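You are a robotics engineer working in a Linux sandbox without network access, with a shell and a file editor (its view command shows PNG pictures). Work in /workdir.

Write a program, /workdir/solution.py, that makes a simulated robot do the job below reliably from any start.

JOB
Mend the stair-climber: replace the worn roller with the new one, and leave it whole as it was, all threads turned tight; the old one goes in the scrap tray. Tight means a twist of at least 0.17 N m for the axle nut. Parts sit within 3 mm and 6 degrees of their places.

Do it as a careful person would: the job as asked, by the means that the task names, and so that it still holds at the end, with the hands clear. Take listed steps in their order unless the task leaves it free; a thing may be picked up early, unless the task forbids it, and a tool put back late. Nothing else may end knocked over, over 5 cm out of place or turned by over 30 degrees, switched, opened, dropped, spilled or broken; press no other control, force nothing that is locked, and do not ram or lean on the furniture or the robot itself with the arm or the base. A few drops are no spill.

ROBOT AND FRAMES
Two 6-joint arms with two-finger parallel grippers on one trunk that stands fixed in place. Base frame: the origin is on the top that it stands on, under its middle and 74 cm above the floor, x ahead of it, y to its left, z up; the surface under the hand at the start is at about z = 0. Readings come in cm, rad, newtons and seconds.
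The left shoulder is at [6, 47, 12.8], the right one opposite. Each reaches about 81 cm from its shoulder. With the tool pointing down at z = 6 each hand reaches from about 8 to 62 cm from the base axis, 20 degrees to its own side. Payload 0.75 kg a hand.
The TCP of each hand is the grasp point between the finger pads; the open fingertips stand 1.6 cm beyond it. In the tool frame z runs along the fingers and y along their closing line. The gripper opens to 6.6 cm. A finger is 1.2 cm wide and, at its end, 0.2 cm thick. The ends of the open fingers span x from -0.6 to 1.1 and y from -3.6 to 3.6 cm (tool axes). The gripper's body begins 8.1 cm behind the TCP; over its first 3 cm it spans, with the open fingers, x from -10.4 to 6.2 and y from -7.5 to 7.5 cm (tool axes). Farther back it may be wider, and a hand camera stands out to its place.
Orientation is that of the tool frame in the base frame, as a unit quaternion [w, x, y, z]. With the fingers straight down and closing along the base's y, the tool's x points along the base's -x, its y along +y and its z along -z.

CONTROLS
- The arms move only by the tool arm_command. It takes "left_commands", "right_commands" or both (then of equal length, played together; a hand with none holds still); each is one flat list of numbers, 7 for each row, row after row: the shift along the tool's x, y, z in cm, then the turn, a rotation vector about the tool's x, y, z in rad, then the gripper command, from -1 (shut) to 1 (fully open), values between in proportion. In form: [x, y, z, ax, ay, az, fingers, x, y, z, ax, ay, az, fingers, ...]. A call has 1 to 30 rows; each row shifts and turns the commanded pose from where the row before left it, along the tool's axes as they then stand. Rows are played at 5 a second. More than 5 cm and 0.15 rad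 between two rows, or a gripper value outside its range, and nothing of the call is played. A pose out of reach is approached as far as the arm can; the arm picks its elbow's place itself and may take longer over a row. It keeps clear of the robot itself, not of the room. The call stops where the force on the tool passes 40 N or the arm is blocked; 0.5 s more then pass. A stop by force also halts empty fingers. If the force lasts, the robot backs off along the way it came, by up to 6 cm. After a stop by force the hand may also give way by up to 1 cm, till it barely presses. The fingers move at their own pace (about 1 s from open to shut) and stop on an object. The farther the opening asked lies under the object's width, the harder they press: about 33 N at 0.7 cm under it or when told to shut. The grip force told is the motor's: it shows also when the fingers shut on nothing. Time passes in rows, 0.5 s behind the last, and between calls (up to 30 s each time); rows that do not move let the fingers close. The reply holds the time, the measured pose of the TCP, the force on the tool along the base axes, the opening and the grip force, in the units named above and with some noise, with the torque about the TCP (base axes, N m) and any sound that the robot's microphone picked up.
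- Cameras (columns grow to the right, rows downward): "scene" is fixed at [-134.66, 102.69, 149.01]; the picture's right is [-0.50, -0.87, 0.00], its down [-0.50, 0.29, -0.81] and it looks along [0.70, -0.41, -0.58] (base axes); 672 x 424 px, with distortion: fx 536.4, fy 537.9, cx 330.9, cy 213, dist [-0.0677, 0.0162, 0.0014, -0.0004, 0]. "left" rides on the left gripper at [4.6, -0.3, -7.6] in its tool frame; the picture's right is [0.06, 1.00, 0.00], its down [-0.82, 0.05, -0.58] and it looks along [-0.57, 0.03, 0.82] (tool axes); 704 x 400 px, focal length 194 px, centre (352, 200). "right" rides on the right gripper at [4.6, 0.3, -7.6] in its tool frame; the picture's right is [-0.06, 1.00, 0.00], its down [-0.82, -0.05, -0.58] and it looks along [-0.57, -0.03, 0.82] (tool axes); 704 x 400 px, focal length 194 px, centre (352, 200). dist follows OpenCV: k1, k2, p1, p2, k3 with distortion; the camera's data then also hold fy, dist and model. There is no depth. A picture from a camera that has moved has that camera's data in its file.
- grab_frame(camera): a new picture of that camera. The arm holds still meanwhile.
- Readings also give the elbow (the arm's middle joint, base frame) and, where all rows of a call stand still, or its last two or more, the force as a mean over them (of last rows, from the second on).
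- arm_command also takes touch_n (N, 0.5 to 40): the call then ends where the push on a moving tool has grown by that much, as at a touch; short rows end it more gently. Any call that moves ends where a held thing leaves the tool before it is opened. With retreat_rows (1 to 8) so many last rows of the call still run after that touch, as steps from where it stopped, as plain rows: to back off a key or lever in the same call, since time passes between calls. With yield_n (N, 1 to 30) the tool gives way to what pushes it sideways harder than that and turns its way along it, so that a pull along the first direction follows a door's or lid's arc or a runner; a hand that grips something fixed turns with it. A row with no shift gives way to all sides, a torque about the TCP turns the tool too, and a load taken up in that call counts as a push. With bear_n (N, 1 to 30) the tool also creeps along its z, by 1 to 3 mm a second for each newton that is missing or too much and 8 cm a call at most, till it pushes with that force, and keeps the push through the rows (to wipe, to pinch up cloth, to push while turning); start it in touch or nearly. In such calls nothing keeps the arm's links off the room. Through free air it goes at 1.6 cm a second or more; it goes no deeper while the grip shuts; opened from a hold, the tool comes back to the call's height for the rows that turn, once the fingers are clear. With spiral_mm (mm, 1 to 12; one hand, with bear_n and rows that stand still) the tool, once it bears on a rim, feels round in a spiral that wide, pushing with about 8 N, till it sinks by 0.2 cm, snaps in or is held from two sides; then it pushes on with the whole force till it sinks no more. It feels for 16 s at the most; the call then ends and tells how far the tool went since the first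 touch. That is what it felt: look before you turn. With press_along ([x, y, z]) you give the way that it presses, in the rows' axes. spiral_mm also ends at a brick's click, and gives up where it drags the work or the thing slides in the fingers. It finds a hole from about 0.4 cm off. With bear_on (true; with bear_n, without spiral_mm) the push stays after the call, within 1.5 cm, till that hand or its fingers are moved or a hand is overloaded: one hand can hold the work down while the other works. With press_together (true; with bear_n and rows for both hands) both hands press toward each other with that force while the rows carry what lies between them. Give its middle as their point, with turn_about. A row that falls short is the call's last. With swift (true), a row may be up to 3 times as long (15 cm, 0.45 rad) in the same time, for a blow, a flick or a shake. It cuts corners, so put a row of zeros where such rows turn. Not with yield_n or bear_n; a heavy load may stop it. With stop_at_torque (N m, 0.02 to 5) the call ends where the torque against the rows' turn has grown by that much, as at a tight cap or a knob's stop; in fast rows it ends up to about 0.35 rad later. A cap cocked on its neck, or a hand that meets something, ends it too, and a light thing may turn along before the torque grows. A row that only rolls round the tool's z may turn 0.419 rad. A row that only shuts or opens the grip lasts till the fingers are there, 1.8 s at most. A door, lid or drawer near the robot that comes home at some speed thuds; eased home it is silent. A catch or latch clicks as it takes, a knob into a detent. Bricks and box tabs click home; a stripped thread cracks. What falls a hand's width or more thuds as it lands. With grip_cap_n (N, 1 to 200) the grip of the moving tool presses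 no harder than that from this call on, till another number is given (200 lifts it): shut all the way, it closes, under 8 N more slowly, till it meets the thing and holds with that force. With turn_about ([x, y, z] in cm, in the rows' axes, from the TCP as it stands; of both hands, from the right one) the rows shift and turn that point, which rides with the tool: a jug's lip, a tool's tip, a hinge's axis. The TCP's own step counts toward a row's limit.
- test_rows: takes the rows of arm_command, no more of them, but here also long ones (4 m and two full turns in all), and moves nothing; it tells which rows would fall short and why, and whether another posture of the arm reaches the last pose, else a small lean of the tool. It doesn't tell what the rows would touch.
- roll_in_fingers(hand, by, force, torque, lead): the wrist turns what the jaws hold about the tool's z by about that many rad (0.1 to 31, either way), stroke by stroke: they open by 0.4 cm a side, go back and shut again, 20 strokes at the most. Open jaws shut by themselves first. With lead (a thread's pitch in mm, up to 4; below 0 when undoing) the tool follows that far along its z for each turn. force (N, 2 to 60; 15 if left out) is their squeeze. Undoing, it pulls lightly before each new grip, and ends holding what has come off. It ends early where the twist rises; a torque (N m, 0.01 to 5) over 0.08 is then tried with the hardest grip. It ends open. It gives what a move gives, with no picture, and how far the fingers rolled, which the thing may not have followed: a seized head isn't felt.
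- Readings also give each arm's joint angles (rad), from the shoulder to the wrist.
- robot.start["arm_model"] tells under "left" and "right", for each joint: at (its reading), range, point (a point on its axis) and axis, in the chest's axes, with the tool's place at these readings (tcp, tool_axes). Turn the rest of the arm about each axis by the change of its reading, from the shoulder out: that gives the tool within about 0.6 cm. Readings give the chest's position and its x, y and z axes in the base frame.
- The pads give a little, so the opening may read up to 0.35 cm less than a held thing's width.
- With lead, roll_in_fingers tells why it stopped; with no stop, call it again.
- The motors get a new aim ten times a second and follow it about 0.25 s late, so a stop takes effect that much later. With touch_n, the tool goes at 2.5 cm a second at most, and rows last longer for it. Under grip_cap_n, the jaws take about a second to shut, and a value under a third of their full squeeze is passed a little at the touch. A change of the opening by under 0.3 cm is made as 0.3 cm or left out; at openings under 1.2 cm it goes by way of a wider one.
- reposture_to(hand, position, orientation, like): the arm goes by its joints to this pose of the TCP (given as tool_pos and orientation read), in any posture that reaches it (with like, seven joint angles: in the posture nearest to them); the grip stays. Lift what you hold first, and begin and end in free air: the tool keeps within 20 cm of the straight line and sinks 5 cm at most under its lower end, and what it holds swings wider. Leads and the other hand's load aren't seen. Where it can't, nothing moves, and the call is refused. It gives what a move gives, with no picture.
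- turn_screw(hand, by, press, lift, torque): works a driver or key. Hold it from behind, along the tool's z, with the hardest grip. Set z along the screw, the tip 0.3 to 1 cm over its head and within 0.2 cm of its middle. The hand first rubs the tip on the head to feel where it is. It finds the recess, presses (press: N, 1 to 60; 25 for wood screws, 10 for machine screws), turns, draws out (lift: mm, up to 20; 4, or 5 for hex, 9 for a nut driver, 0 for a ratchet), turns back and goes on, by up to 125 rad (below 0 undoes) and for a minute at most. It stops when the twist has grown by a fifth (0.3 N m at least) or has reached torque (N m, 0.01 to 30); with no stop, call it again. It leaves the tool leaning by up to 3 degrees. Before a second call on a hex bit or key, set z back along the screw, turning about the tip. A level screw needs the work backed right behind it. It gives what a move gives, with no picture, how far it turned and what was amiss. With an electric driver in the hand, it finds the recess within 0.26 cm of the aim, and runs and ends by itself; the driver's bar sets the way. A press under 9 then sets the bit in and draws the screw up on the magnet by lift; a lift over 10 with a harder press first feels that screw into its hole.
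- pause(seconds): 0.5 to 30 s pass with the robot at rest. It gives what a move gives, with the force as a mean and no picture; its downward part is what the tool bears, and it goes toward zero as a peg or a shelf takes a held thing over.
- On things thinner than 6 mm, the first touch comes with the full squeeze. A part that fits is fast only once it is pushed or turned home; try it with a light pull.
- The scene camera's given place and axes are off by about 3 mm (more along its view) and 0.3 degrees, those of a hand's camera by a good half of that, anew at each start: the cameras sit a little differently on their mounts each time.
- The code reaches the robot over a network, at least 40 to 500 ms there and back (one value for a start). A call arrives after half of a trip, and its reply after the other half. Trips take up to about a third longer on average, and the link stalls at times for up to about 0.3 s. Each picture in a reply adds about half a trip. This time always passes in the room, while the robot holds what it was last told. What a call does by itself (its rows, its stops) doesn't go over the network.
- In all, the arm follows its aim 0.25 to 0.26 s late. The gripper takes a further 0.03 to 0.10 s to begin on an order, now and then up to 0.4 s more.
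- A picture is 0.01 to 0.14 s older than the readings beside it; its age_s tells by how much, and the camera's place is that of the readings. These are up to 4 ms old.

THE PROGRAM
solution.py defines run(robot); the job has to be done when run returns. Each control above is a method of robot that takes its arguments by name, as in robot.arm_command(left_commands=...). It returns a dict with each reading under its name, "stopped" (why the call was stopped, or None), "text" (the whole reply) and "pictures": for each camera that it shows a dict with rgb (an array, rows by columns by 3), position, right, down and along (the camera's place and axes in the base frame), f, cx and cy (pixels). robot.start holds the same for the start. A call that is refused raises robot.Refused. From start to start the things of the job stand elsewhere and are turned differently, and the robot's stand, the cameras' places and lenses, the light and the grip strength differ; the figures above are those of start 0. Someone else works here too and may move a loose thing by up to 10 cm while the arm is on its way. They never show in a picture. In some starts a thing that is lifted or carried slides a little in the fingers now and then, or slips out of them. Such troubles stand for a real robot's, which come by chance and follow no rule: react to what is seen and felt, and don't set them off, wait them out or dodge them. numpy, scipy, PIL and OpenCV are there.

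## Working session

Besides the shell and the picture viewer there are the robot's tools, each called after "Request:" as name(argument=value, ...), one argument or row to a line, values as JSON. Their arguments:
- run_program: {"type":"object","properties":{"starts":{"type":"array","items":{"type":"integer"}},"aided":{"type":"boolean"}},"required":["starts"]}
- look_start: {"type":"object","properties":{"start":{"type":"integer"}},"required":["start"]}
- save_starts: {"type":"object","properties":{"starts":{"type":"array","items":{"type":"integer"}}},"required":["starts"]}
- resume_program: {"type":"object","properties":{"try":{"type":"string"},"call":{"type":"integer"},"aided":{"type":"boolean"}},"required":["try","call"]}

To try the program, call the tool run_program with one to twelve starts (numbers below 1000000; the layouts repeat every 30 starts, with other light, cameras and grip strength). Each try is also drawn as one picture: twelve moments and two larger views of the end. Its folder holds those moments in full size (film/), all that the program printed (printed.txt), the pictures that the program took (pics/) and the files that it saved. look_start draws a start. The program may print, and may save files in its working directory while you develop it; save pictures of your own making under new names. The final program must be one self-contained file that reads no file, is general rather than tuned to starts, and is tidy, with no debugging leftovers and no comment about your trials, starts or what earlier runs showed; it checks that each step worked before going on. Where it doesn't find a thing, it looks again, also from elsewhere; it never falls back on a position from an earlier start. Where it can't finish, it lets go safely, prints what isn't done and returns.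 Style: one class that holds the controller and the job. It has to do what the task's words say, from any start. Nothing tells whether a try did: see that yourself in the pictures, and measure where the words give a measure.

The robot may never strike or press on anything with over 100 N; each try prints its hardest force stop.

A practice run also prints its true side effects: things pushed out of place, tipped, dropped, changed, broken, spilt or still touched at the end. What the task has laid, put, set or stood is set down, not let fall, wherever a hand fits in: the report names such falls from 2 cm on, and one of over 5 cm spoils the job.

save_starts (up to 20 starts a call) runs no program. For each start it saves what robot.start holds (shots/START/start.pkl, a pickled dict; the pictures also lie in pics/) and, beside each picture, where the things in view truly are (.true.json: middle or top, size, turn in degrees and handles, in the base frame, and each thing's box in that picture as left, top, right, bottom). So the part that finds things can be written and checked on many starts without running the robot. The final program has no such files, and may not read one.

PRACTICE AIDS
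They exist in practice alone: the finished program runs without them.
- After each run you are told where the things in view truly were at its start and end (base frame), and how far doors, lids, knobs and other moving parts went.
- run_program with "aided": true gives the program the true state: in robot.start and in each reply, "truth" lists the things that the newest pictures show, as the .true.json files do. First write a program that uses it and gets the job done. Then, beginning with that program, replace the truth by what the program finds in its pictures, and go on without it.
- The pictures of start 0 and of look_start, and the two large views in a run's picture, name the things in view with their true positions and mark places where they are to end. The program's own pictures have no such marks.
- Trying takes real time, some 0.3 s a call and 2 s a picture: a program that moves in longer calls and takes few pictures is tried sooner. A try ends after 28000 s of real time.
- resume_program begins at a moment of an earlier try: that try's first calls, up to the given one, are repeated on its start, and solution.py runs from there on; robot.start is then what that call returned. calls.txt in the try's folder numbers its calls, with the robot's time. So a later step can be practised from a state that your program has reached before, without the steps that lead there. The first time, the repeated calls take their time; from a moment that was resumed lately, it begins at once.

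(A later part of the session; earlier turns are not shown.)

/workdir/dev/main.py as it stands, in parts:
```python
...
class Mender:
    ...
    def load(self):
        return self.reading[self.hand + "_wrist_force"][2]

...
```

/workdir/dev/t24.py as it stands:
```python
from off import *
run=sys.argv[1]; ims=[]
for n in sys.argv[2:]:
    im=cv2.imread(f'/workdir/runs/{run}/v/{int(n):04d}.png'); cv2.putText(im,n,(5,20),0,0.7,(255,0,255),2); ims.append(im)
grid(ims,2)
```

Request:
run_program(
  starts=[77,78,79,80,81,82,83,84,85,86,87,88],
  aided=true,
)

```text
start 77: the program ran to its end; ended at 1380 s after 991 calls; force stops 1, the hardest at 50 N; side effects: none; picture: runs/032_start77/film.png
truly, at the start (base frame, cm): inner star plate middle [17.8, -10.0, 5.4], turned -90.0 degrees; trolley roller middle [21.7, -10.0, 4.7], turned -90.0 degrees; trolley roller middle [13.9, -5.5, 4.7], turned -90.0 degrees; roller middle [16.0, -24.0, 1.0], turned -22.0 degrees; outer star plate middle [17.8, -10.0, 7.5], turned -90.0 degrees; hub collar middle [16.5, -10.0, 8.7], turned -90.0 degrees; axle nut middle [21.7, -10.0, 8.0], turned -90.0 degrees; axle nut middle [13.9, -5.5, 8.0], turned -90.0 degrees; axle nut middle [13.9, -14.5, 8.0], turned -90.0 degrees; hub cap middle [16.5, -10.0, 10.2], turned -90.0 degrees; worn roller middle [13.9, -14.5, 4.7], turned -90.0 degrees; scrap top [18.9, 22.5, 0.4], turned -87.0 degrees; climber leaflet middle [43.6, -14.6, 13.3], turned -100.0 degrees; scrap tray middle [18.9, 22.5, 1.5], turned -87.0 degrees
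truly, at the end (base frame, cm): inner star plate middle [17.8, -9.9, 5.4], turned -90.0 degrees; trolley roller middle [21.7, -10.0, 4.7], turned -83.0 degrees; trolley roller middle [13.9, -5.4, 4.7], turned -89.0 degrees; roller middle [13.8, -14.4, 4.7], turned 5.0 degrees; outer star plate middle [17.8, -9.9, 7.5], turned -90.0 degrees; hub collar middle [16.5, -10.0, 8.7], turned -121.0 degrees; axle nut middle [21.7, -9.9, 8.0], turned 63.0 degrees; axle nut middle [13.9, -5.4, 8.0], turned 102.0 degrees; axle nut middle [13.9, -14.4, 8.0], turned 131.0 degrees; hub cap middle [16.5, -10.0, 10.2], turned 10.0 degrees; worn roller middle [19.1, 17.6, 1.4], turned -128.0 degrees; scrap top [18.9, 22.5, 0.4], turned -87.0 degrees; climber leaflet middle [43.6, -14.6, 13.3], turned -100.0 degrees; scrap tray middle [18.9, 22.5, 1.5], turned -87.0 degrees
take off the worn roller: forced drop
take off the worn roller: forced drop
put on the roller: forced drop
put on the roller: forced drop
put on the nut0: the nut0 is not where it was seen
put on the nut0: stopped in row 2 (right hand): the force on the tool passed its limit at 50 N
put on the cap: the cap is not where it was seen
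The stair-climber is mended.

start 78: the program ran to its end; ended at 1724 s after 870 calls; force stops 0; side effects: tw wheel2 on the floor; picture: runs/032_start78/film.png
truly, at the start (base frame, cm): inner star plate middle [27.8, -10.0, 5.4], turned -90.0 degrees; trolley roller middle [31.7, -10.0, 4.7], turned -90.0 degrees; brass spacer middle [31.7, -10.0, 6.2], turned -90.0 degrees; trolley roller middle [23.9, -5.5, 4.7], turned -90.0 degrees; roller middle [8.5, -23.6, 1.0], turned 111.0 degrees; outer star plate middle [27.8, -10.0, 7.5], turned -90.0 degrees; hub collar middle [26.5, -10.0, 8.7], turned -90.0 degrees; axle nut middle [31.7, -10.0, 8.0], turned -90.0 degrees; axle nut middle [23.9, -5.5, 8.0], turned -90.0 degrees; axle nut middle [23.9, -14.5, 8.0], turned -90.0 degrees; hub cap middle [26.5, -10.0, 10.2], turned -90.0 degrees; worn roller middle [23.9, -14.5, 4.7], turned -90.0 degrees; scrap top [22.8, 11.9, 0.4], turned -122.0 degrees; climber leaflet middle [54.0, -22.4, 13.3], turned -86.0 degrees
truly, at the end (base frame, cm): inner star plate middle [27.8, -10.0, 5.4], turned -88.0 degrees; trolley roller middle [31.7, -9.9, 4.7], turned -88.0 degrees; brass spacer middle [31.7, -9.9, 6.2], turned -88.0 degrees; trolley roller middle [23.7, -5.7, 4.7], turned -88.0 degrees; brass spacer middle [23.7, -5.7, 6.2], turned -88.0 degrees; brass spacer middle [14.9, -21.5, 0.5], turned -108.0 degrees; outer star plate middle [31.5, -28.8, 0.8], turned -113.0 degrees; hub collar middle [19.8, -21.9, 0.5], turned 120.0 degrees; axle nut middle [17.8, -28.4, 0.8], turned 76.0 degrees; axle nut middle [2.6, -5.8, 0.8], turned 96.0 degrees; axle nut middle [15.7, -2.9, 0.8], turned 141.0 degrees; hub cap middle [14.4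, -15.5, 0.9], turned -15.0 degrees; worn roller middle [22.5, 11.9, 1.4], turned -174.0 degrees; scrap top [22.6, 12.2, 0.4], turned -124.0 degrees; climber leaflet middle [54.0, -22.4, 13.3], turned -86.0 degrees; scrap tray middle [22.6, 12.2, 1.5], turned -124.0 degrees
take off the worn roller: forced drop
take off the worn roller: the worn roller is not where it was seen
take off the worn roller: forced drop
take off the worn roller: the worn roller is not where it was seen
take off the worn roller: the worn roller is not to be seen
take off the worn roller: the worn roller is not where it was seen
put on the roller: forced drop
put on the roller: forced drop
put on the roller: the roller is not to be seen
put on the roller: the roller is not to be seen
put on the roller: the roller is not to be seen
put on the roller: the roller is not to be seen
put on the roller: the roller is not to be seen
put on the roller: the roller is not to be seen
Not done: put on the roller, put on the spacer, put on the plate, put on the nut0, put on the nut1, put on the nut2, square up the star, put on the collar, put on the cap

start 79: the program ran to its end; ended at 1049 s after 584 calls; force stops 0; side effects: tw worn on the floor; tw worn was dropped, not set down; picture: runs/032_start79/film.png
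truly, at the start (base frame, cm): inner star plate middle [17.8, -10.0, 5.4], turned -90.0 degrees; trolley roller middle [21.7, -10.0, 4.7], turned -90.0 degrees; brass spacer middle [21.7, -10.0, 6.2], turned -90.0 degrees; trolley roller middle [13.9, -5.5, 4.7], turned -90.0 degrees; roller middle [24.0, -26.2, 1.0], turned -130.0 degrees; outer star plate middle [17.8, -10.0, 7.5], turned -90.0 degrees; hub collar middle [16.5, -10.0, 8.7], turned -90.0 degrees; axle nut middle [21.7, -10.0, 8.0], turned -90.0 degrees; axle nut middle [13.9, -5.5, 8.0], turned -90.0 degrees; axle nut middle [13.9, -14.5, 8.0], turned -90.0 degrees; hub cap middle [16.5, -10.0, 10.2], turned -90.0 degrees; worn roller middle [13.9, -14.5, 4.7], turned -90.0 degrees; scrap top [17.7, 12.8, 0.4], turned -81.0 degrees; climber leaflet middle [43.3, -18.2, 13.3], turned -94.0 degrees
truly, at the end (base frame, cm): inner star plate middle [17.8, -10.0, 5.4], turned -88.0 degrees; trolley roller middle [21.6, -9.9, 4.7], turned -88.0 degrees; brass spacer middle [21.7, -9.9, 6.2], turned -88.0 degrees; trolley roller middle [13.7, -5.7, 4.7], turned -88.0 degrees; brass spacer middle [13.8, -5.7, 6.2], turned -84.0 degrees; roller middle [24.0, -26.2, 1.0], turned -130.0 degrees; brass spacer middle [27.4, -2.8, 0.5], turned -26.0 degrees; outer star plate middle [10.8, -27.4, 0.8], turned -85.0 degrees; hub collar middle [5.4, -15.4, 0.5], turned 59.0 degrees; axle nut middle [19.1, -21.9, 0.8], turned 2.0 degrees; axle nut middle [19.9, -33.5, 0.8], turned 53.0 degrees; axle nut middle [23.9, -19.7, 0.8], turned 71.0 degrees; hub cap middle [2.0, -19.5, 0.9], turned -67.0 degrees; scrap top [17.6, 13.2, 0.4], turned -80.0 degrees; climber leaflet middle [43.3, -18.2, 13.3], turned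 -94.0 degrees; scrap tray middle [17.6, 13.2, 1.5], turned -80.0 degrees
take off the worn roller: forced drop
take off the worn roller: the worn roller is not where it was seen
take off the worn roller: forced drop
take off the worn roller: the worn roller is not to be seen
take off the worn roller: the worn roller is not to be seen
take off the worn roller: the worn roller is not to be seen
take off the worn roller: the worn roller is not to be seen
take off the worn roller: the worn roller is not to be seen
Not done: take off the worn roller, put on the roller, put on the spacer, put on the plate, put on the nut0, put on the nut1, put on the nut2, square up the star, put on the collar, put on the cap

start 80: the program ran to its end; ended at 1566 s after 983 calls; force stops 0; side effects: none; picture: runs/032_start80/film.png
truly, at the start (base frame, cm): inner star plate middle [27.8, -10.0, 5.4], turned -90.0 degrees; trolley roller middle [31.7, -10.0, 4.7], turned -90.0 degrees; brass spacer middle [31.7, -10.0, 6.2], turned -90.0 degrees; trolley roller middle [23.9, -5.5, 4.7], turned -90.0 degrees; brass spacer middle [23.9, -5.5, 6.2], turned -90.0 degrees; roller middle [22.4, -26.9, 1.0], turned 108.0 degrees; brass spacer middle [23.9, -14.5, 6.2], turned -90.0 degrees; outer star plate middle [27.8, -10.0, 7.5], turned -90.0 degrees; hub collar middle [26.5, -10.0, 8.7], turned -90.0 degrees; axle nut middle [31.7, -10.0, 8.0], turned -90.0 degrees; axle nut middle [23.9, -5.5, 8.0], turned -90.0 degrees; axle nut middle [23.9, -14.5, 8.0], turned -90.0 degrees; hub cap middle [26.5, -10.0, 10.2], turned -90.0 degrees; worn roller middle [23.9, -14.5, 4.7], turned -90.0 degrees; climber leaflet middle [53.7, 0.8, 13.3], turned -74.0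 degrees; scrap tray middle [18.4, 14.1, 1.5], turned -97.0 degrees
truly, at the end (base frame, cm): inner star plate middle [27.8, -9.9, 5.4], turned -90.0 degrees; trolley roller middle [31.7, -10.0, 4.7], turned -90.0 degrees; brass spacer middle [31.6, -9.9, 6.2], turned -88.0 degrees; trolley roller middle [23.9, -5.4, 4.7], turned -90.0 degrees; brass spacer middle [23.9, -5.5, 6.2], turned -92.0 degrees; roller middle [23.9, -14.5, 4.7], turned 37.0 degrees; outer star plate middle [27.8, -10.0, 7.5], turned -90.0 degrees; hub collar middle [26.5, -10.1, 8.7], turned -143.0 degrees; axle nut middle [31.7, -9.9, 8.0], turned 7.0 degrees; axle nut middle [23.8, -5.5, 8.0], turned 91.0 degrees; axle nut middle [23.9, -14.5, 8.0], turned 49.0 degrees; hub cap middle [26.5, -10.0, 10.2], turned -86.0 degrees; worn roller middle [18.3, 13.0, 1.4], turned -162.0 degrees; scrap top [18.4, 14.1, 0.4], turned -97.0 degrees; scrap tray middle [18.4, 14.1, 1.5], turned -97.0 degrees; climber leaflet middle [53.7, 0.8, 13.3], turned -74.0 degrees
take off the worn roller: forced drop
take off the worn roller: forced drop
put on the roller: the roller is not where it was seen
put on the roller: forced drop
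put on the roller: forced drop
put on the collar: the collar is not where it was seen
solution.py:1865: RuntimeWarning: invalid value encountered in arccos
  finally: say('TRUTH', name, [(t['centre'], t['tilt']) for t in (REC.truth or []) if t['name'] == {'worn': 'worn roller'}.get(name, name)], 'SEEN', apply(self.loose[name], (0, 0, 1)) if name in self.loose else None, np.degrees(np.arccos(self.loose[name][2, 2])).round() if name in self.loose else None)
The stair-climber is mended.

start 81: the program ran to its end; ended at 1711 s after 1020 calls; force stops 0; side effects: none; picture: runs/032_start81/film.png
truly, at the start (base frame, cm): inner star plate middle [22.8, -10.0, 5.4], turned -90.0 degrees; trolley roller middle [26.7, -10.0, 4.7], turned -90.0 degrees; brass spacer middle [26.7, -10.0, 6.2], turned -90.0 degrees; trolley roller middle [18.9, -5.5, 4.7], turned -90.0 degrees; brass spacer middle [18.9, -5.5, 6.2], turned -90.0 degrees; roller middle [18.0, -27.4, 1.0], turned 54.0 degrees; brass spacer middle [18.9, -14.5, 6.2], turned -90.0 degrees; outer star plate middle [22.8, -10.0, 7.5], turned -90.0 degrees; hub collar middle [21.5, -10.0, 8.7], turned -90.0 degrees; axle nut middle [26.7, -10.0, 8.0], turned -90.0 degrees; axle nut middle [18.9, -5.5, 8.0], turned -90.0 degrees; axle nut middle [18.9, -14.5, 8.0], turned -90.0 degrees; hub cap middle [21.5, -10.0, 10.2], turned -90.0 degrees; worn roller middle [18.9, -14.5, 4.7], turned -90.0 degrees; scrap top [23.8, 17.2, 0.4], turned -78.0 degrees; climber leaflet middle [48.7, -19.8, 13.3], turned -71.0 degrees
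truly, at the end (base frame, cm): inner star plate middle [22.8, -10.0, 5.4], turned -89.0 degrees; trolley roller middle [26.7, -10.0, 4.7], turned -89.0 degrees; trolley roller middle [18.8, -5.6, 4.7], turned -89.0 degrees; brass spacer middle [18.8, -5.6, 6.2], turned -79.0 degrees; roller middle [18.9, -14.6, 4.7], turned -7.0 degrees; brass spacer middle [19.0, -14.5, 6.2], turned 47.0 degrees; outer star plate middle [22.8, -10.1, 7.5], turned -89.0 degrees; hub collar middle [21.5, -10.1, 8.7], turned -106.0 degrees; axle nut middle [26.7, -10.0, 8.0], turned 87.0 degrees; axle nut middle [18.9, -5.5, 8.0], turned 101.0 degrees; axle nut middle [18.9, -14.5, 8.0], turned 96.0 degrees; hub cap middle [21.5, -10.0, 10.2], turned -90.0 degrees; worn roller middle [24.1, 16.5, 1.4], turned -143.0 degrees; scrap top [23.7, 17.7, 0.4], turned -76.0 degrees; climber leaflet middle [48.7, -19.8, 13.3], turned -71.0 degrees; scrap tray middle [23.7, 17.7, 1.5], turned -76.0 degrees
take off the worn roller: forced drop
take off the worn roller: there is no room to take the worn roller
take off the worn roller: forced drop
solution.py:1865: RuntimeWarning: invalid value encountered in arccos
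  finally: say('TRUTH', name, [(t['centre'], t['tilt']) for t in (REC.truth or []) if t['name'] == {'worn': 'worn roller'}.get(name, name)], 'SEEN', apply(self.loose[name], (0, 0, 1)) if name in self.loose else None, np.degrees(np.arccos(self.loose[name][2, 2])).round() if name in self.loose else None)
put on the roller: forced drop
put on the roller: the roller is not where it was seen
put on the roller: the roller is not where it was seen
put on the roller: forced drop
put on the collar: the collar is not where it was seen
The stair-climber is mended.

start 82: the program ran to its end; ended at 1290 s after 947 calls; force stops 0; side effects: none; picture: runs/032_start82/film.png
truly, at the start (base frame, cm): inner star plate middle [17.8, -10.0, 5.4], turned -90.0 degrees; trolley roller middle [21.7, -10.0, 4.7], turned -90.0 degrees; brass spacer middle [21.7, -10.0, 6.2], turned -90.0 degrees; trolley roller middle [13.9, -5.5, 4.7], turned -90.0 degrees; roller middle [19.7, -25.4, 1.0], turned 136.0 degrees; outer star plate middle [17.8, -10.0, 7.5], turned -90.0 degrees; hub collar middle [16.5, -10.0, 8.7], turned -90.0 degrees; axle nut middle [21.7, -10.0, 8.0], turned -90.0 degrees; axle nut middle [13.9, -5.5, 8.0], turned -90.0 degrees; axle nut middle [13.9, -14.5, 8.0], turned -90.0 degrees; hub cap middle [16.5, -10.0, 10.2], turned -90.0 degrees; worn roller middle [13.9, -14.5, 4.7], turned -90.0 degrees; scrap top [18.3, 14.2, 0.4], turned -59.0 degrees; climber leaflet middle [48.0, -6.9, 13.3], turned -93.0 degrees
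truly, at the end (base frame, cm): inner star plate middle [17.8, -9.9, 5.4], turned -90.0 degrees; trolley roller middle [21.7, -10.0, 4.7], turned -91.0 degrees; trolley roller middle [14.0, -5.4, 4.7], turned -92.0 degrees; roller middle [13.9, -14.5, 4.7], turned -13.0 degrees; outer star plate middle [17.8, -9.9, 7.5], turned -90.0 degrees; hub collar middle [16.5, -10.1, 8.7], turned -105.0 degrees; axle nut middle [21.7, -9.9, 8.0], turned 79.0 degrees; axle nut middle [13.9, -5.4, 8.0], turned 96.0 degrees; axle nut middle [13.9, -14.4, 8.0], turned 86.0 degrees; hub cap middle [16.5, -10.0, 10.2], turned -91.0 degrees; worn roller middle [19.7, 11.7, 1.4], turned -20.0 degrees; scrap top [18.4, 14.2, 0.4], turned -59.0 degrees; climber leaflet middle [48.0, -6.9, 13.3], turned -93.0 degrees; scrap tray middle [18.4, 14.2, 1.5], turned -59.0 degrees
take off the worn roller: forced drop
take off the worn roller: forced drop
put on the roller: forced drop
put on the roller: forced drop
The stair-climber is mended.

start 83: the program ran to its end; ended at 1737 s after 1064 calls; force stops 0; side effects: none; picture: runs/032_start83/film.png
truly, at the start (base frame, cm): inner star plate middle [22.8, -5.0, 5.4], turned -90.0 degrees; trolley roller middle [26.7, -5.0, 4.7], turned -90.0 degrees; brass spacer middle [26.7, -5.0, 6.2], turned -90.0 degrees; trolley roller middle [18.9, -0.5, 4.7], turned -90.0 degrees; roller middle [6.4, -17.5, 1.0], turned 153.0 degrees; outer star plate middle [22.8, -5.0, 7.5], turned -90.0 degrees; hub collar middle [21.5, -5.0, 8.7], turned -90.0 degrees; axle nut middle [26.7, -5.0, 8.0], turned -90.0 degrees; axle nut middle [18.9, -0.5, 8.0], turned -90.0 degrees; axle nut middle [18.9, -9.5, 8.0], turned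 -90.0 degrees; hub cap middle [21.5, -5.0, 10.2], turned -90.0 degrees; worn roller middle [18.9, -9.5, 4.7], turned -90.0 degrees; scrap top [9.6, 18.3, 0.4], turned -57.0 degrees; climber leaflet middle [47.2, -16.1, 13.3], turned -78.0 degrees; scrap tray middle [9.6, 18.3, 1.5], turned -57.0 degrees
truly, at the end (base frame, cm): 
take off the worn roller: forced drop
take off the worn roller: forced drop
put on the roller: forced drop
put on the roller: forced drop
solution.py:1865: RuntimeWarning: invalid value encountered in arccos
  finally: say('TRUTH', name, [(t['centre'], t['tilt']) for t in (REC.truth or []) if t['name'] == {'worn': 'worn roller'}.get(name, name)], 'SEEN', apply(self.loose[name], (0, 0, 1)) if name in self.loose else None, np.degrees(np.arccos(self.loose[name][2, 2])).round() if name in self.loose else None)
put on the nut2: the nut2 is not where it was seen
The stair-climber is mended.

start 84: the program ran to its end; ended at 1865 s after 1019 calls; force stops 0; side effects: tw nut2 on the floor; picture: runs/032_start84/film.png
truly, at the start (base frame, cm): inner star plate middle [22.8, -10.0, 5.4], turned -90.0 degrees; trolley roller middle [26.7, -10.0, 4.7], turned -90.0 degrees; brass spacer middle [26.7, -10.0, 6.2], turned -90.0 degrees; trolley roller middle [18.9, -5.5, 4.7], turned -90.0 degrees; roller middle [19.7, -29.5, 1.0], turned 145.0 degrees; outer star plate middle [22.8, -10.0, 7.5], turned -90.0 degrees; hub collar middle [21.5, -10.0, 8.7], turned -90.0 degrees; axle nut middle [26.7, -10.0, 8.0], turned -90.0 degrees; axle nut middle [18.9, -5.5, 8.0], turned -90.0 degrees; axle nut middle [18.9, -14.5, 8.0], turned -90.0 degrees; hub cap middle [21.5, -10.0, 10.2], turned -90.0 degrees; worn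 roller middle [18.9, -14.5, 4.7], turned -90.0 degrees; scrap top [23.3, 12.1, 0.4], turned -87.0 degrees; scrap tray middle [23.3, 12.1, 1.5], turned -87.0 degrees; climber leaflet middle [48.3, -10.9, 13.3], turned -85.0 degrees
truly, at the end (base frame, cm): inner star plate middle [22.7, -10.0, 5.4], turned -92.0 degrees; trolley roller middle [26.6, -10.1, 4.7], turned -91.0 degrees; trolley roller middle [18.9, -5.4, 4.7], turned -97.0 degrees; roller middle [18.7, -14.4, 4.7], turned 29.0 degrees; outer star plate middle [22.8, -10.1, 7.5], turned -91.0 degrees; hub collar middle [18.7, -22.7, 0.5], turned 144.0 degrees; axle nut middle [26.6, -10.1, 8.0], turned 69.0 degrees; axle nut middle [19.0, -5.4, 8.0], turned 95.0 degrees; hub cap middle [31.5, -26.1, 0.9], turned -150.0 degrees; worn roller middle [23.4, 12.1, 1.4], turned -131.0 degrees; scrap top [23.3, 12.2, 0.4], turned -87.0 degrees; climber leaflet middle [48.3, -10.9, 13.3], turned -85.0 degrees; scrap tray middle [23.3, 12.2, 1.5], turned -87.0 degrees
take off the worn roller: forced drop
take off the worn roller: forced drop
put on the roller: forced drop
put on the roller: forced drop
put on the nut2: the nut2 is not where it was seen
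put on the nut2: the nut2 is not to be seen
put on the nut2: the nut2 is not to be seen
put on the nut2: the nut2 is not to be seen
put on the nut2: the nut2 is not to be seen
put on the nut2: the nut2 is not to be seen
put on the nut2: the nut2 is not to be seen
put on the nut2: the nut2 is not to be seen
Not done: put on the nut2, square up the star, put on the collar, put on the cap

start 85: the program ran to its end; ended at 1684 s after 1065 calls; force stops 0; side effects: none; picture: runs/032_start85/film.png
truly, at the start (base frame, cm): inner star plate middle [17.8, -10.0, 5.4], turned -90.0 degrees; trolley roller middle [21.7, -10.0, 4.7], turned -90.0 degrees; trolley roller middle [13.9, -5.5, 4.7], turned -90.0 degrees; roller middle [21.5, -34.3, 1.0], turned -36.0 degrees; outer star plate middle [17.8, -10.0, 7.5], turned -90.0 degrees; hub collar middle [16.5, -10.0, 8.7], turned -90.0 degrees; axle nut middle [21.7, -10.0, 8.0], turned -90.0 degrees; axle nut middle [13.9, -5.5, 8.0], turned -90.0 degrees; axle nut middle [13.9, -14.5, 8.0], turned -90.0 degrees; hub cap middle [16.5, -10.0, 10.2], turned -90.0 degrees; worn roller middle [13.9, -14.5, 4.7], turned -90.0 degrees; scrap top [13.1, 21.4, 0.4], turned -112.0 degrees; climber leaflet middle [42.8, -12.4, 13.3], turned -82.0 degrees; scrap tray middle [13.1, 21.4, 1.5], turned -112.0 degrees
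truly, at the end (base frame, cm): inner star plate middle [17.8, -10.0, 5.4], turned -89.0 degrees; trolley roller middle [21.7, -10.0, 4.7], turned -91.0 degrees; trolley roller middle [13.8, -5.5, 4.7], turned -90.0 degrees; roller middle [13.9, -14.6, 4.7], turned 83.0 degrees; outer star plate middle [17.8, -10.1, 7.5], turned -89.0 degrees; hub collar middle [16.5, -10.1, 8.7], turned -91.0 degrees; axle nut middle [21.7, -10.0, 8.0], turned -109.0 degrees; axle nut middle [13.8, -5.6, 8.0], turned 102.0 degrees; axle nut middle [13.9, -14.6, 8.0], turned 89.0 degrees; hub cap middle [16.5, -10.0, 10.2], turned -122.0 degrees; worn roller middle [11.8, 18.2, 1.4], turned -119.0 degrees; scrap top [13.1, 21.5, 0.4], turned -112.0 degrees; climber leaflet middle [42.8, -12.4, 13.3], turned -82.0 degrees; scrap tray middle [13.1, 21.5, 1.5], turned -112.0 degrees
take off the worn roller: forced drop
take off the worn roller: forced drop
solution.py:1865: RuntimeWarning: invalid value encountered in arccos
  finally: say('TRUTH', name, [(t['centre'], t['tilt']) for t in (REC.truth or []) if t['name'] == {'worn': 'worn roller'}.get(name, name)], 'SEEN', apply(self.loose[name], (0, 0, 1)) if name in self.loose else None, np.degrees(np.arccos(self.loose[name][2, 2])).round() if name in self.loose else None)
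take off the worn roller: the arm fell short
put on the roller: forced drop
put on the roller: forced drop
The stair-climber is mended.

start 86: the program ran to its end; ended at 1562 s after 1020 calls; force stops 0; side effects: none; picture: runs/032_start86/film.png
truly, at the start (base frame, cm): inner star plate middle [17.8, -10.0, 5.4], turned -90.0 degrees; trolley roller middle [21.7, -10.0, 4.7], turned -90.0 degrees; trolley roller middle [13.9, -5.5, 4.7], turned -90.0 degrees; roller middle [14.8, -24.4, 1.0], turned -82.0 degrees; brass spacer middle [13.9, -14.5, 6.2], turned -90.0 degrees; outer star plate middle [17.8, -10.0, 7.5], turned -90.0 degrees; hub collar middle [16.5, -10.0, 8.7], turned -90.0 degrees; axle nut middle [21.7, -10.0, 8.0], turned -90.0 degrees; axle nut middle [13.9, -5.5, 8.0], turned -90.0 degrees; axle nut middle [13.9, -14.5, 8.0], turned -90.0 degrees; hub cap middle [16.5, -10.0, 10.2], turned -90.0 degrees; worn roller middle [13.9, -14.5, 4.7], turned -90.0 degrees; scrap top [13.7, 16.6, 0.4], turned -69.0 degrees; climber leaflet middle [45.8, -4.1, 13.3], turned -83.0 degrees
truly, at the end (base frame, cm): inner star plate middle [17.7, -9.9, 5.4], turned -90.0 degrees; trolley roller middle [21.6, -10.0, 4.7], turned -89.0 degrees; trolley roller middle [13.8, -5.5, 4.7], turned -89.0 degrees; roller middle [13.9, -14.4, 4.7], turned 85.0 degrees; outer star plate middle [17.8, -10.0, 7.5], turned -90.0 degrees; hub collar middle [16.4, -10.0, 8.7], turned -91.0 degrees; axle nut middle [21.6, -9.9, 8.0], turned 119.0 degrees; axle nut middle [13.8, -5.5, 8.0], turned -167.0 degrees; axle nut middle [13.9, -14.5, 8.0], turned 123.0 degrees; hub cap middle [16.5, -10.0, 10.2], turned -90.0 degrees;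 worn roller middle [14.9, 13.3, 1.4], turned 0.0 degrees; scrap top [13.7, 16.6, 0.4], turned -69.0 degrees; climber leaflet middle [45.8, -4.1, 13.3], turned -83.0 degrees; scrap tray middle [13.7, 16.6, 1.5], turned -69.0 degrees
take off the worn roller: stopped in row 7 (right hand): the held thing left the tool; the commanded pose is now the measured one
take off the worn roller: forced drop
put on the roller: forced drop
put on the roller: forced drop
put on the roller: the roller is not where it was seen
put on the roller: stopped in row 6 (right hand): the held thing left the tool; the commanded pose is now the measured one
put on the spacer: the spacer is not where it was seen
The stair-climber is mended.

start 87: the program ran to its end; ended at 1262 s after 919 calls; force stops 0; side effects: none; picture: runs/032_start87/film.png
truly, at the start (base frame, cm): inner star plate middle [27.8, 0.0, 5.4], turned -90.0 degrees; trolley roller middle [31.7, 0.0, 4.7], turned -90.0 degrees; brass spacer middle [31.7, 0.0, 6.2], turned -90.0 degrees; trolley roller middle [23.9, 4.5, 4.7], turned -90.0 degrees; brass spacer middle [23.9, 4.5, 6.2], turned -90.0 degrees; roller middle [21.1, -20.4, 1.0], turned -76.0 degrees; outer star plate middle [27.8, 0.0, 7.5], turned -90.0 degrees; hub collar middle [26.5, 0.0, 8.7], turned -90.0 degrees; axle nut middle [31.7, 0.0, 8.0], turned -90.0 degrees; axle nut middle [23.9, 4.5, 8.0], turned -90.0 degrees; axle nut middle [23.9, -4.5, 8.0], turned -90.0 degrees; hub cap middle [26.5, 0.0, 10.2], turned -90.0 degrees; worn roller middle [23.9, -4.5, 4.7], turned -90.0 degrees; scrap top [14.1, 20.8, 0.4], turned -118.0 degrees; climber leaflet middle [52.0, 10.3, 13.3], turned -81.0 degrees; scrap tray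 middle [14.1, 20.8, 1.5], turned -118.0 degrees
truly, at the end (base frame, cm): inner star plate middle [27.8, 0.1, 5.4], turned -90.0 degrees; trolley roller middle [31.7, 0.0, 4.7], turned -87.0 degrees; brass spacer middle [31.7, 0.0, 6.2], turned -88.0 degrees; trolley roller middle [23.9, 4.5, 4.7], turned -89.0 degrees; brass spacer middle [23.9, 4.5, 6.2], turned -88.0 degrees; roller middle [23.9, -4.5, 4.7], turned 126.0 degrees; brass spacer middle [23.9, -4.4, 6.2], turned -92.0 degrees; outer star plate middle [27.8, 0.0, 7.5], turned -90.0 degrees; hub collar middle [26.4, 0.0, 8.7], turned -92.0 degrees; axle nut middle [31.7, 0.1, 8.0], turned 83.0 degrees; axle nut middle [23.9, 4.6, 8.0], turned 152.0 degrees; axle nut middle [23.9, -4.5, 8.0], turned 97.0 degrees; hub cap middle [26.5, 0.0, 10.2], turned 108.0 degrees; worn roller middle [12.4, 17.8, 1.4], turned -171.0 degrees; scrap top [14.1, 20.9, 0.4], turned -118.0 degrees; scrap tray middle [14.1, 20.9, 1.5], turned -118.0 degrees
take off the worn roller: forced drop
take off the worn roller: a pose is out of reach
take off the worn roller: the worn roller is not in the fingers as it was
put on the roller: a pose is out of reach
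put on the roller: forced drop
put on the nut1: the nut1 is not where it was seen
The stair-climber is mended.

start 88: the program ran to its end; ended at 1499 s after 1074 calls; force stops 0; side effects: none; picture: runs/032_start88/film.png
truly, at the start (base frame, cm): inner star plate middle [17.8, -10.0, 5.4], turned -90.0 degrees; trolley roller middle [21.7, -10.0, 4.7], turned -90.0 degrees; trolley roller middle [13.9, -5.5, 4.7], turned -90.0 degrees; roller middle [30.5, -10.8, 1.0], turned 32.0 degrees; outer star plate middle [17.8, -10.0, 7.5], turned -90.0 degrees; hub collar middle [16.5, -10.0, 8.7], turned -90.0 degrees; axle nut middle [21.7, -10.0, 8.0], turned -90.0 degrees; axle nut middle [13.9, -5.5, 8.0], turned -90.0 degrees; axle nut middle [13.9, -14.5, 8.0], turned -90.0 degrees; hub cap middle [16.5, -10.0, 10.2], turned -90.0 degrees; worn roller middle [13.9, -14.5, 4.7], turned -90.0 degrees; scrap top [24.6, 13.8, 0.4], turned -76.0 degrees; climber leaflet middle [48.2, 0.2, 13.3], turned -93.0 degrees; scrap tray middle [24.6, 13.8, 1.5], turned -76.0 degrees
truly, at the end (base frame, cm): inner star plate middle [17.8, -10.0, 5.4], turned -90.0 degrees; trolley roller middle [21.6, -10.0, 4.7], turned -88.0 degrees; trolley roller middle [13.9, -5.5, 4.7], turned -92.0 degrees; roller middle [13.9, -14.5, 4.7], turned 44.0 degrees; outer star plate middle [17.8, -10.0, 7.5], turned -90.0 degrees; hub collar middle [16.5, -10.1, 8.7], turned 170.0 degrees; axle nut middle [21.7, -10.0, 8.0], turned -74.0 degrees; axle nut middle [13.9, -5.5, 8.0], turned 85.0 degrees; axle nut middle [13.8, -14.5, 8.0], turned 100.0 degrees; hub cap middle [16.5, -10.0, 10.2], turned 81.0 degrees; worn roller middle [25.2, 9.9,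 1.4], turned -96.0 degrees; scrap top [24.6, 13.8, 0.4], turned -76.0 degrees; climber leaflet middle [48.2, 0.2, 13.3], turned -93.0 degrees; scrap tray middle [24.6, 13.8, 1.5], turned -76.0 degrees
take off the worn roller: forced drop
take off the worn roller: forced drop
put on the roller: forced drop
put on the roller: forced drop
put on the plate: the plate is not where it was seen
put on the collar: the collar is not where it was seen
put on the cap: the cap is not where it was seen
The stair-climber is mended.
```

```bash
cd /workdir; sed -n '/STATE put_onplate/,/STATE put_onnut0/p' runs/032_start77/log.txt | cut -c1-230 | head -24; cat > dev/t45.py <<'E'
import sys,pickle,glob,numpy as np
run,key=sys.argv[1:3]; last=None
for f in sorted(glob.glob(f'/workdir/runs/{run}/v/*.pkl')):
    d=pickle.load(open(f,'rb')); n=int(f[-8:-4])
    if len(sys.argv)>3 and not int(sys.argv[3])<=n<=int(sys.argv[4]): continue
    t=sorted((tuple(np.round(x['centre'],0).astype(int).tolist()),int(x['tilt'])) for x in d['truth'] or [] if key in x['name'] and 'centre' in x and x['centre'][2]<3)
    if t and t!=last: print(n,t)
    last=t or last
E
python dev/t45.py 032_start84 nut | tail -n 25
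```

```text
[640] STATE put_onplate real 1719 clock 892.7
[644]   X straddle (nut0,[  1.67 -21.58   0.33],1.22,_) RuntimeError('the nut0 is not where it was seen')
[644]   X put_on (nut0,False) RuntimeError('the nut0 is not where it was seen')
[645] recover () -> None 
[648] on_pin (nut0) -> None 
[651] TRUTH nut0 [] SEEN [ -1.77 -22.75   0.99] 0.0
[651] locate (nut0) -> None 
[656]   ! arm_command {} ['stopped in row 2 (right hand): the force on the tool passed its limit at 50 N (the readings are from after the stop); the commanded pose is now the measured one']
[656]   X straddle (nut0,[ -1.77 -22.75  -0.01],1.88,_) RuntimeError('stopped in row 2 (right hand): the force on the tool passed its limit at 50 N')
[656]   X put_on (nut0,True) RuntimeError('stopped in row 2 (right hand): the force on the tool passed its limit at 50 N')
[657] recover () -> None 
[660] on_pin (nut0) -> None 
[664] TRUTH nut0 [] SEEN [ -1.77 -22.62   0.99] 0.0
[664] locate (nut0) -> None 
[673] straddle (nut0,[ -1.77 -22.62  -0.01],1.09,_) -> [ -2.03 -22.89   0.22] tip [-18.51 -12.76   0.64] ax [ 0.  -0.1] j6 0.80 lag [ -9  12  -2  18  -5 -13] F [-0.4, 2.0, 4.1] Tz 0.02 w 3.88
[674] grip (nut0,[ -2.03 -22.89   0.22]) -> None tip [-18.48 -12.77   0.62] ax [ 0.  -0.2] j6 0.80 lag [ -7  12  -2  17  -6 -15] F [-1.5, -1.1, 6.7] Tz 0.05 w 2.36
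[677]   held nut0 [-0.5 -0.1 19.6] [ 0.2 -0.2]
[677] stroke_range ([21.5  -9.97  9.76]) -> (-2.85,2.85) 
[681]   held nut0 [-0.3 -0.  19.1] [ 0.4 -0.2]
[687]   held nut0 [-0.2 -0.1 18.8] [ 0.6 -0.2]
[687] line_up (4.02) -> None tip [5.15 0.07 8.34] ax [-0.1  0.5] j6 -2.83 lag [ -4   9   4   8 -12  -2] F [-1.8, -1.8, 2.9] Tz 0.01 w 2.36 PART [-0.8  0.1  8.6] [0.4 0.1]
[690] touch_down (0.80) -> True tip [5.3  0.02 8.03] ax [-0.3  0.4] j6 -2.83 lag [ 1 26  0  6 -5  3] F [-1.3, -8.8, 7.8] Tz -0.03 w 2.33 PART [ 0.7 -0.4  5.5] [0.5 0.2]
[693]   held nut0 [ 0.2  0.1 18.2] [ 0.5 -0.2]
[736] screw_on (nut0) -> None tip [ 5.25 -0.09  7.75] ax [ 0.4 -0.1] j6 -2.70 lag [-3  0 -4  4 -6 -3] F [-0.7, -0.3, 0.5] Tz -0.03 w 3.63
155 [((27, -33, 1), 0)]
217 [((27, -33, 1), 0), ((30, -20, 1), 0)]
276 [((10, -12, 1), 0), ((27, -33, 1), 0), ((30, -20, 1), 0)]
371 [((-79, -2, -73), 90), ((27, -33, 1), 0), ((30, -20, 1), 0)]
666 [((-79, -2, -73), 90), ((30, -20, 1), 0)]
742 [((-79, -2, -73), 90)]
```

```bash
cd /workdir; grep -E "DROP|STATE take_offspacer|TRUTH w" runs/032_start84/log.txt | cut -c1-150; awk -F'[][]' '$2>=640 && $2<=658' runs/032_start77/raw.txt | cut -c1-200; python dev/t45.py 032_start77 nut 560 670; cd dev; python t24.py 032_start77 644 651 655 664
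```

```text
[330] STATE take_offspacer real 1345 clock 606.0
[349] DROP worn roller [-0.39 -2.3  15.  ]
[358] TRUTH worn roller [([21.2, -9.4, 13.8], 3)] SEEN [ 11.89 -10.14   1.06] 0.0
[376] DROP worn roller [ 8.02 -0.54 15.  ]
[385] TRUTH worn roller [([35.4, -20.3, 1.0], 0)] SEEN [ 35.94 -21.57   1.03] 0.0
[462] DROP roller [-2.7  1.2 15. ]
[488] DROP roller [-0.32  6.27 15.  ]
[640]    fit sight 0.92 357 d [0.  0.5 0.6] [ 1.5 -0.5 -0.3]
[640]    fit is_seated 0.75 178 d [0.3 0.6 0.1] [ 0.1 -0.5 -0.2]
[641] 894.3 jaws<straddle<pick tip [ 0.04 -0.18 10.56] ax [-0.7 -3.3] j6 -0.03 lag [  0 -20 -11   8   6   0] F [0.3, 2.3, -4.8] Tz 0.01 w 3.88
[642] 895.3 move<rise<travel tip [ 0.05 -0.42 13.35] ax [-0.7 -3.5] j6 -0.03 lag [  1 -19 -15  10   6  -1] F [1.0, 0.8, -5.8] Tz -0.03 w 3.88
[643] 898.9 move<travel<straddle tip [-14.59 -11.57   3.32] ax [0.8 0. ] j6 0.56 lag [  0  11   2  16  -3 -10] F [-1.2, 0.0, 5.1] Tz -0.03 w 3.88
[644]    fit fit_loose 0.00 0 d [-0. -0.  0.] [ 0. -0.  0.]
[645] 902.1 move<rise<recover tip [-14.64 -11.84  13.39] ax [1.  0.1] j6 0.55 lag [ -6 -13 -17  20   6 -13] F [-0.2, 1.6, -7.7] Tz 0.05 w 3.88
[646] 903.5 jaws<on_pin<put_on tip [-14.72 -11.82  13.45] ax [0.7 0.2] j6 0.55 lag [ -6 -12 -16  16   5 -13] F [-0.4, 1.9, -5.6] Tz 0.03 w 6.6
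[647] 907.4 move<travel<on_pin tip [ 5.2   0.03 12.93] ax [0.  0.4] j6 1.15 lag [ 0 17 -2  5  2  2] F [0.5, 0.5, 4.1] Tz 0.0 w 6.6
[648]    fit sight 0.92 292 d [-0.6  0.1 -0.8] [-0.1  0.5 -0.2]
[648]    fit <genexpr> 0.00 0 d [-0.  0. -0.] [-0. -0. -0.]
[648]    fit <genexpr> 0.00 0 d [-0.  0.  0.] [-0. -0. -0.]
[648]    fit <genexpr> 0.00 0 d [-0.  0.  0.] [-0. -0. -0.]
[649] 908.6 jaws<locate<_locate tip [ 5.14 -0.   13.02] ax [0.5 0.5] j6 1.15 lag [ 0 17 -3  5  3  2] F [-0.7, 0.4, 4.4] Tz 0.04 w 6.6
[650] 912.6 move<travel<locate tip [-14.62 -11.53  16.31] ax [1.  0.2] j6 0.01 lag [ -5 -12  -6  17  11 -10] F [-0.8, 9.8, 2.0] Tz 0.0 w 6.6
[651]    fit fit_loose 0.81 29 d [-1.4  1.2 -0.1] [0. 0. 1.]
[652] 914.4 jaws<straddle<pick tip [-14.62 -11.62  16.28] ax [1. 0.] j6 0.01 lag [ -5 -12  -7  16   9 -10] F [-0.9, 7.2, 0.5] Tz 0.02 w 3.88
[653] 917.0 move<travel<straddle tip [-18.3  -12.62   2.98] ax [ 0.3 -0.2] j6 0.01 lag [ -7  12   1  19  -4 -13] F [-1.4, 0.2, 5.8] Tz -0.05 w 3.88
[654]    fit fit_loose 0.78 50 d [-2.8 -0.7  0.9] [ 0.  -0.   3.1]
[655] 918.6 move<glide<straddle tip [-18.34 -12.57   2.06] ax [0.1 0.1] j6 0.04 lag [  1  27   5  21 -19 -19] F [-0.5, -4.0, 32.9] Tz -0.17 w 3.88
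[656] 919.6 glide<straddle<pick tip [-18.33 -12.56   2.06] ax [0.2 0.4] j6 0.05 lag [ -4   5  -5  15  -6 -14] F [1.0, -5.0, -1.5] Tz 0.04 w 3.88
[657] 922.8 move<rise<recover tip [-18.43 -12.55  13.23] ax [0.3 0.1] j6 0.05 lag [ -9 -16 -12  16   0 -16] F [-0.1, 0.6, -6.9] Tz 0.02 w 3.88
[658] 924.1 jaws<on_pin<put_on tip [-18.58 -12.6   13.35] ax [-0.1  0.1] j6 0.04 lag [ -9 -13 -11   9  -2 -13] F [-1.1, 1.8, -5.6] Tz -0.01 w 6.6
560 [((-2, -23, 1), 0), ((3, -16, 1), 0), ((18, -31, 1), 0)][ WARN:0@0.244] global loadsave.cpp:275 findDecoder imread_('/workdir/runs/032_start77/v/0655.png'): can't open/read file: check file path/integrity
Traceback (most recent call last):
  File "/workdir/dev/t24.py", line 5, in <module>
    grid(ims,2)
    ~~~~^^^^^^^
  File "/workdir/dev/off.py", line 31, in grid
    ims=list(ims)+[ims[0]*0]*(-len(ims)%cols); cv2.imwrite(out,np.vstack([np.hstack(ims[k:k+cols]) for k in range(0,len(ims),cols)]))
                                                                          ~~~~~~~~~^^^^^^^^^^^^^^^
ValueError: all the input arrays must have same number of dimensions, but the array at index 0 has 1 dimension(s) and the array at index 1 has 3 dimension(s)
```

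View /workdir/m.png

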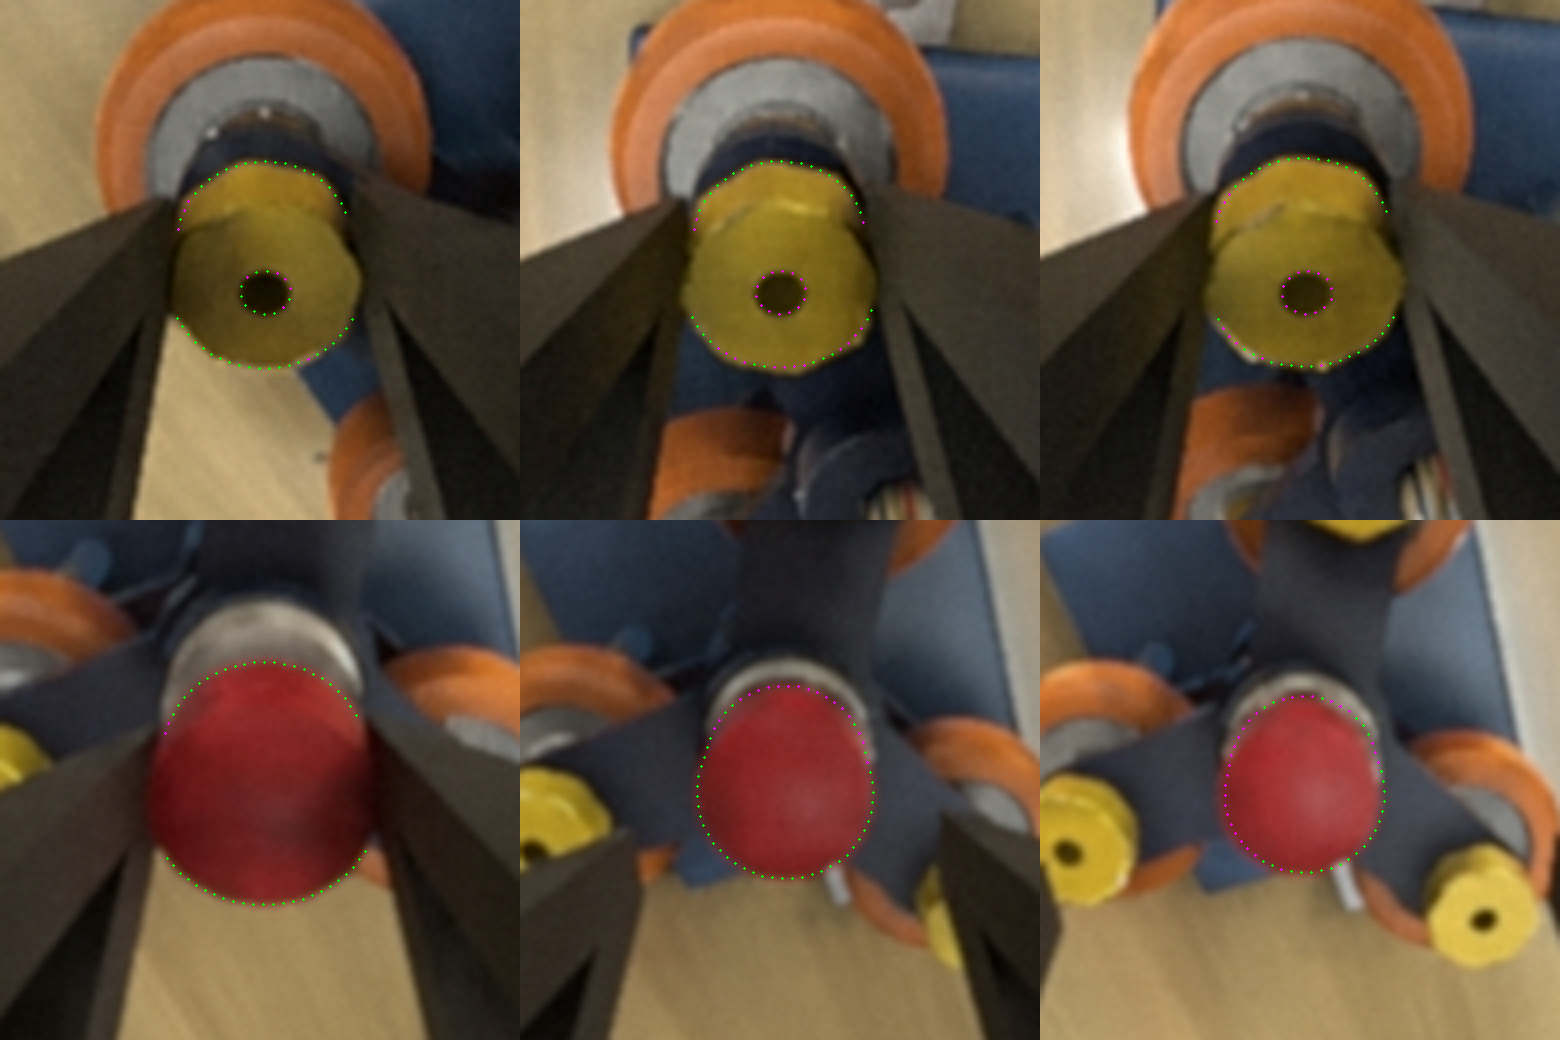

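```bash
cd /workdir/dev; python t24.py 032_start77 651 654 664 666; ls ../runs/032_start77/v | grep -E "06[56]" | tr '\n' ' '; python t45.py 032_start77 "" 640 670
```

```text
0065.pkl 0065.png 0651.pkl 0651.png 0654.pkl 0654.png 0660.pkl 0660.png 0664.pkl 0664.png 0667.pkl 0667.png 640 [((-2, -23, 1), 0), ((1, -22, 1), 0), ((3, -16, 1), 0), ((9, -27, 0), 0), ((18, -31, 1), 0), ((19, 18, 1), 180), ((19, 22, 2), 0)][ WARN:0@0.187] global loadsave.cpp:275 findDecoder imread_('/workdir/runs/032_start77/v/0666.png'): can't open/read file: check file path/integrity
Traceback (most recent call last):
  File "/workdir/dev/t24.py", line 5, in <module>
    grid(ims,2)
    ~~~~^^^^^^^
  File "/workdir/dev/off.py", line 31, in grid
    ims=list(ims)+[ims[0]*0]*(-len(ims)%cols); cv2.imwrite(out,np.vstack([np.hstack(ims[k:k+cols]) for k in range(0,len(ims),cols)]))
                                                                          ~~~~~~~~~^^^^^^^^^^^^^^^
ValueError: all the input arrays must have same number of dimensions, but the array at index 0 has 3 dimension(s) and the array at index 1 has 1 dimension(s)
```

```bash
cd /workdir/dev; python t24.py 032_start77 651 654 664 667; python t45.py 032_start77 "cap" 0 900; python t45.py 032_start77 "nut" 0 700; grep -E "DROP|choose_place \((cap|nut0)" ../runs/032_start77/log.txt | cut -c1-150
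```

```text
65 [((7, -20, 1), 0)]
356 [((1, -22, 1), 0)]
155 [((2, -22, 1), 0)]
221 [((2, -22, 1), 0), ((18, -31, 1), 0)]
280 [((2, -22, 1), 0), ((3, -16, 1), 0), ((18, -31, 1), 0)]
356 [((-2, -23, 1), 0), ((3, -16, 1), 0), ((18, -31, 1), 0)]
677 [((3, -16, 1), 0), ((18, -31, 1), 0)]
[50] choose_place (cap) -> ([  7.  -19.5   0. ],3.10) 
[141] choose_place (nut0) -> ([  1.5 -21.5   0. ],0.96) 
[356] DROP worn roller [-0.81 -6.27 15.  ]
[385] DROP worn roller [ 0.57 -1.9  15.  ]
[473] DROP roller [ 4.53  3.72 15.  ]
[500] DROP roller [ 7.58  1.63 15.  ]
```

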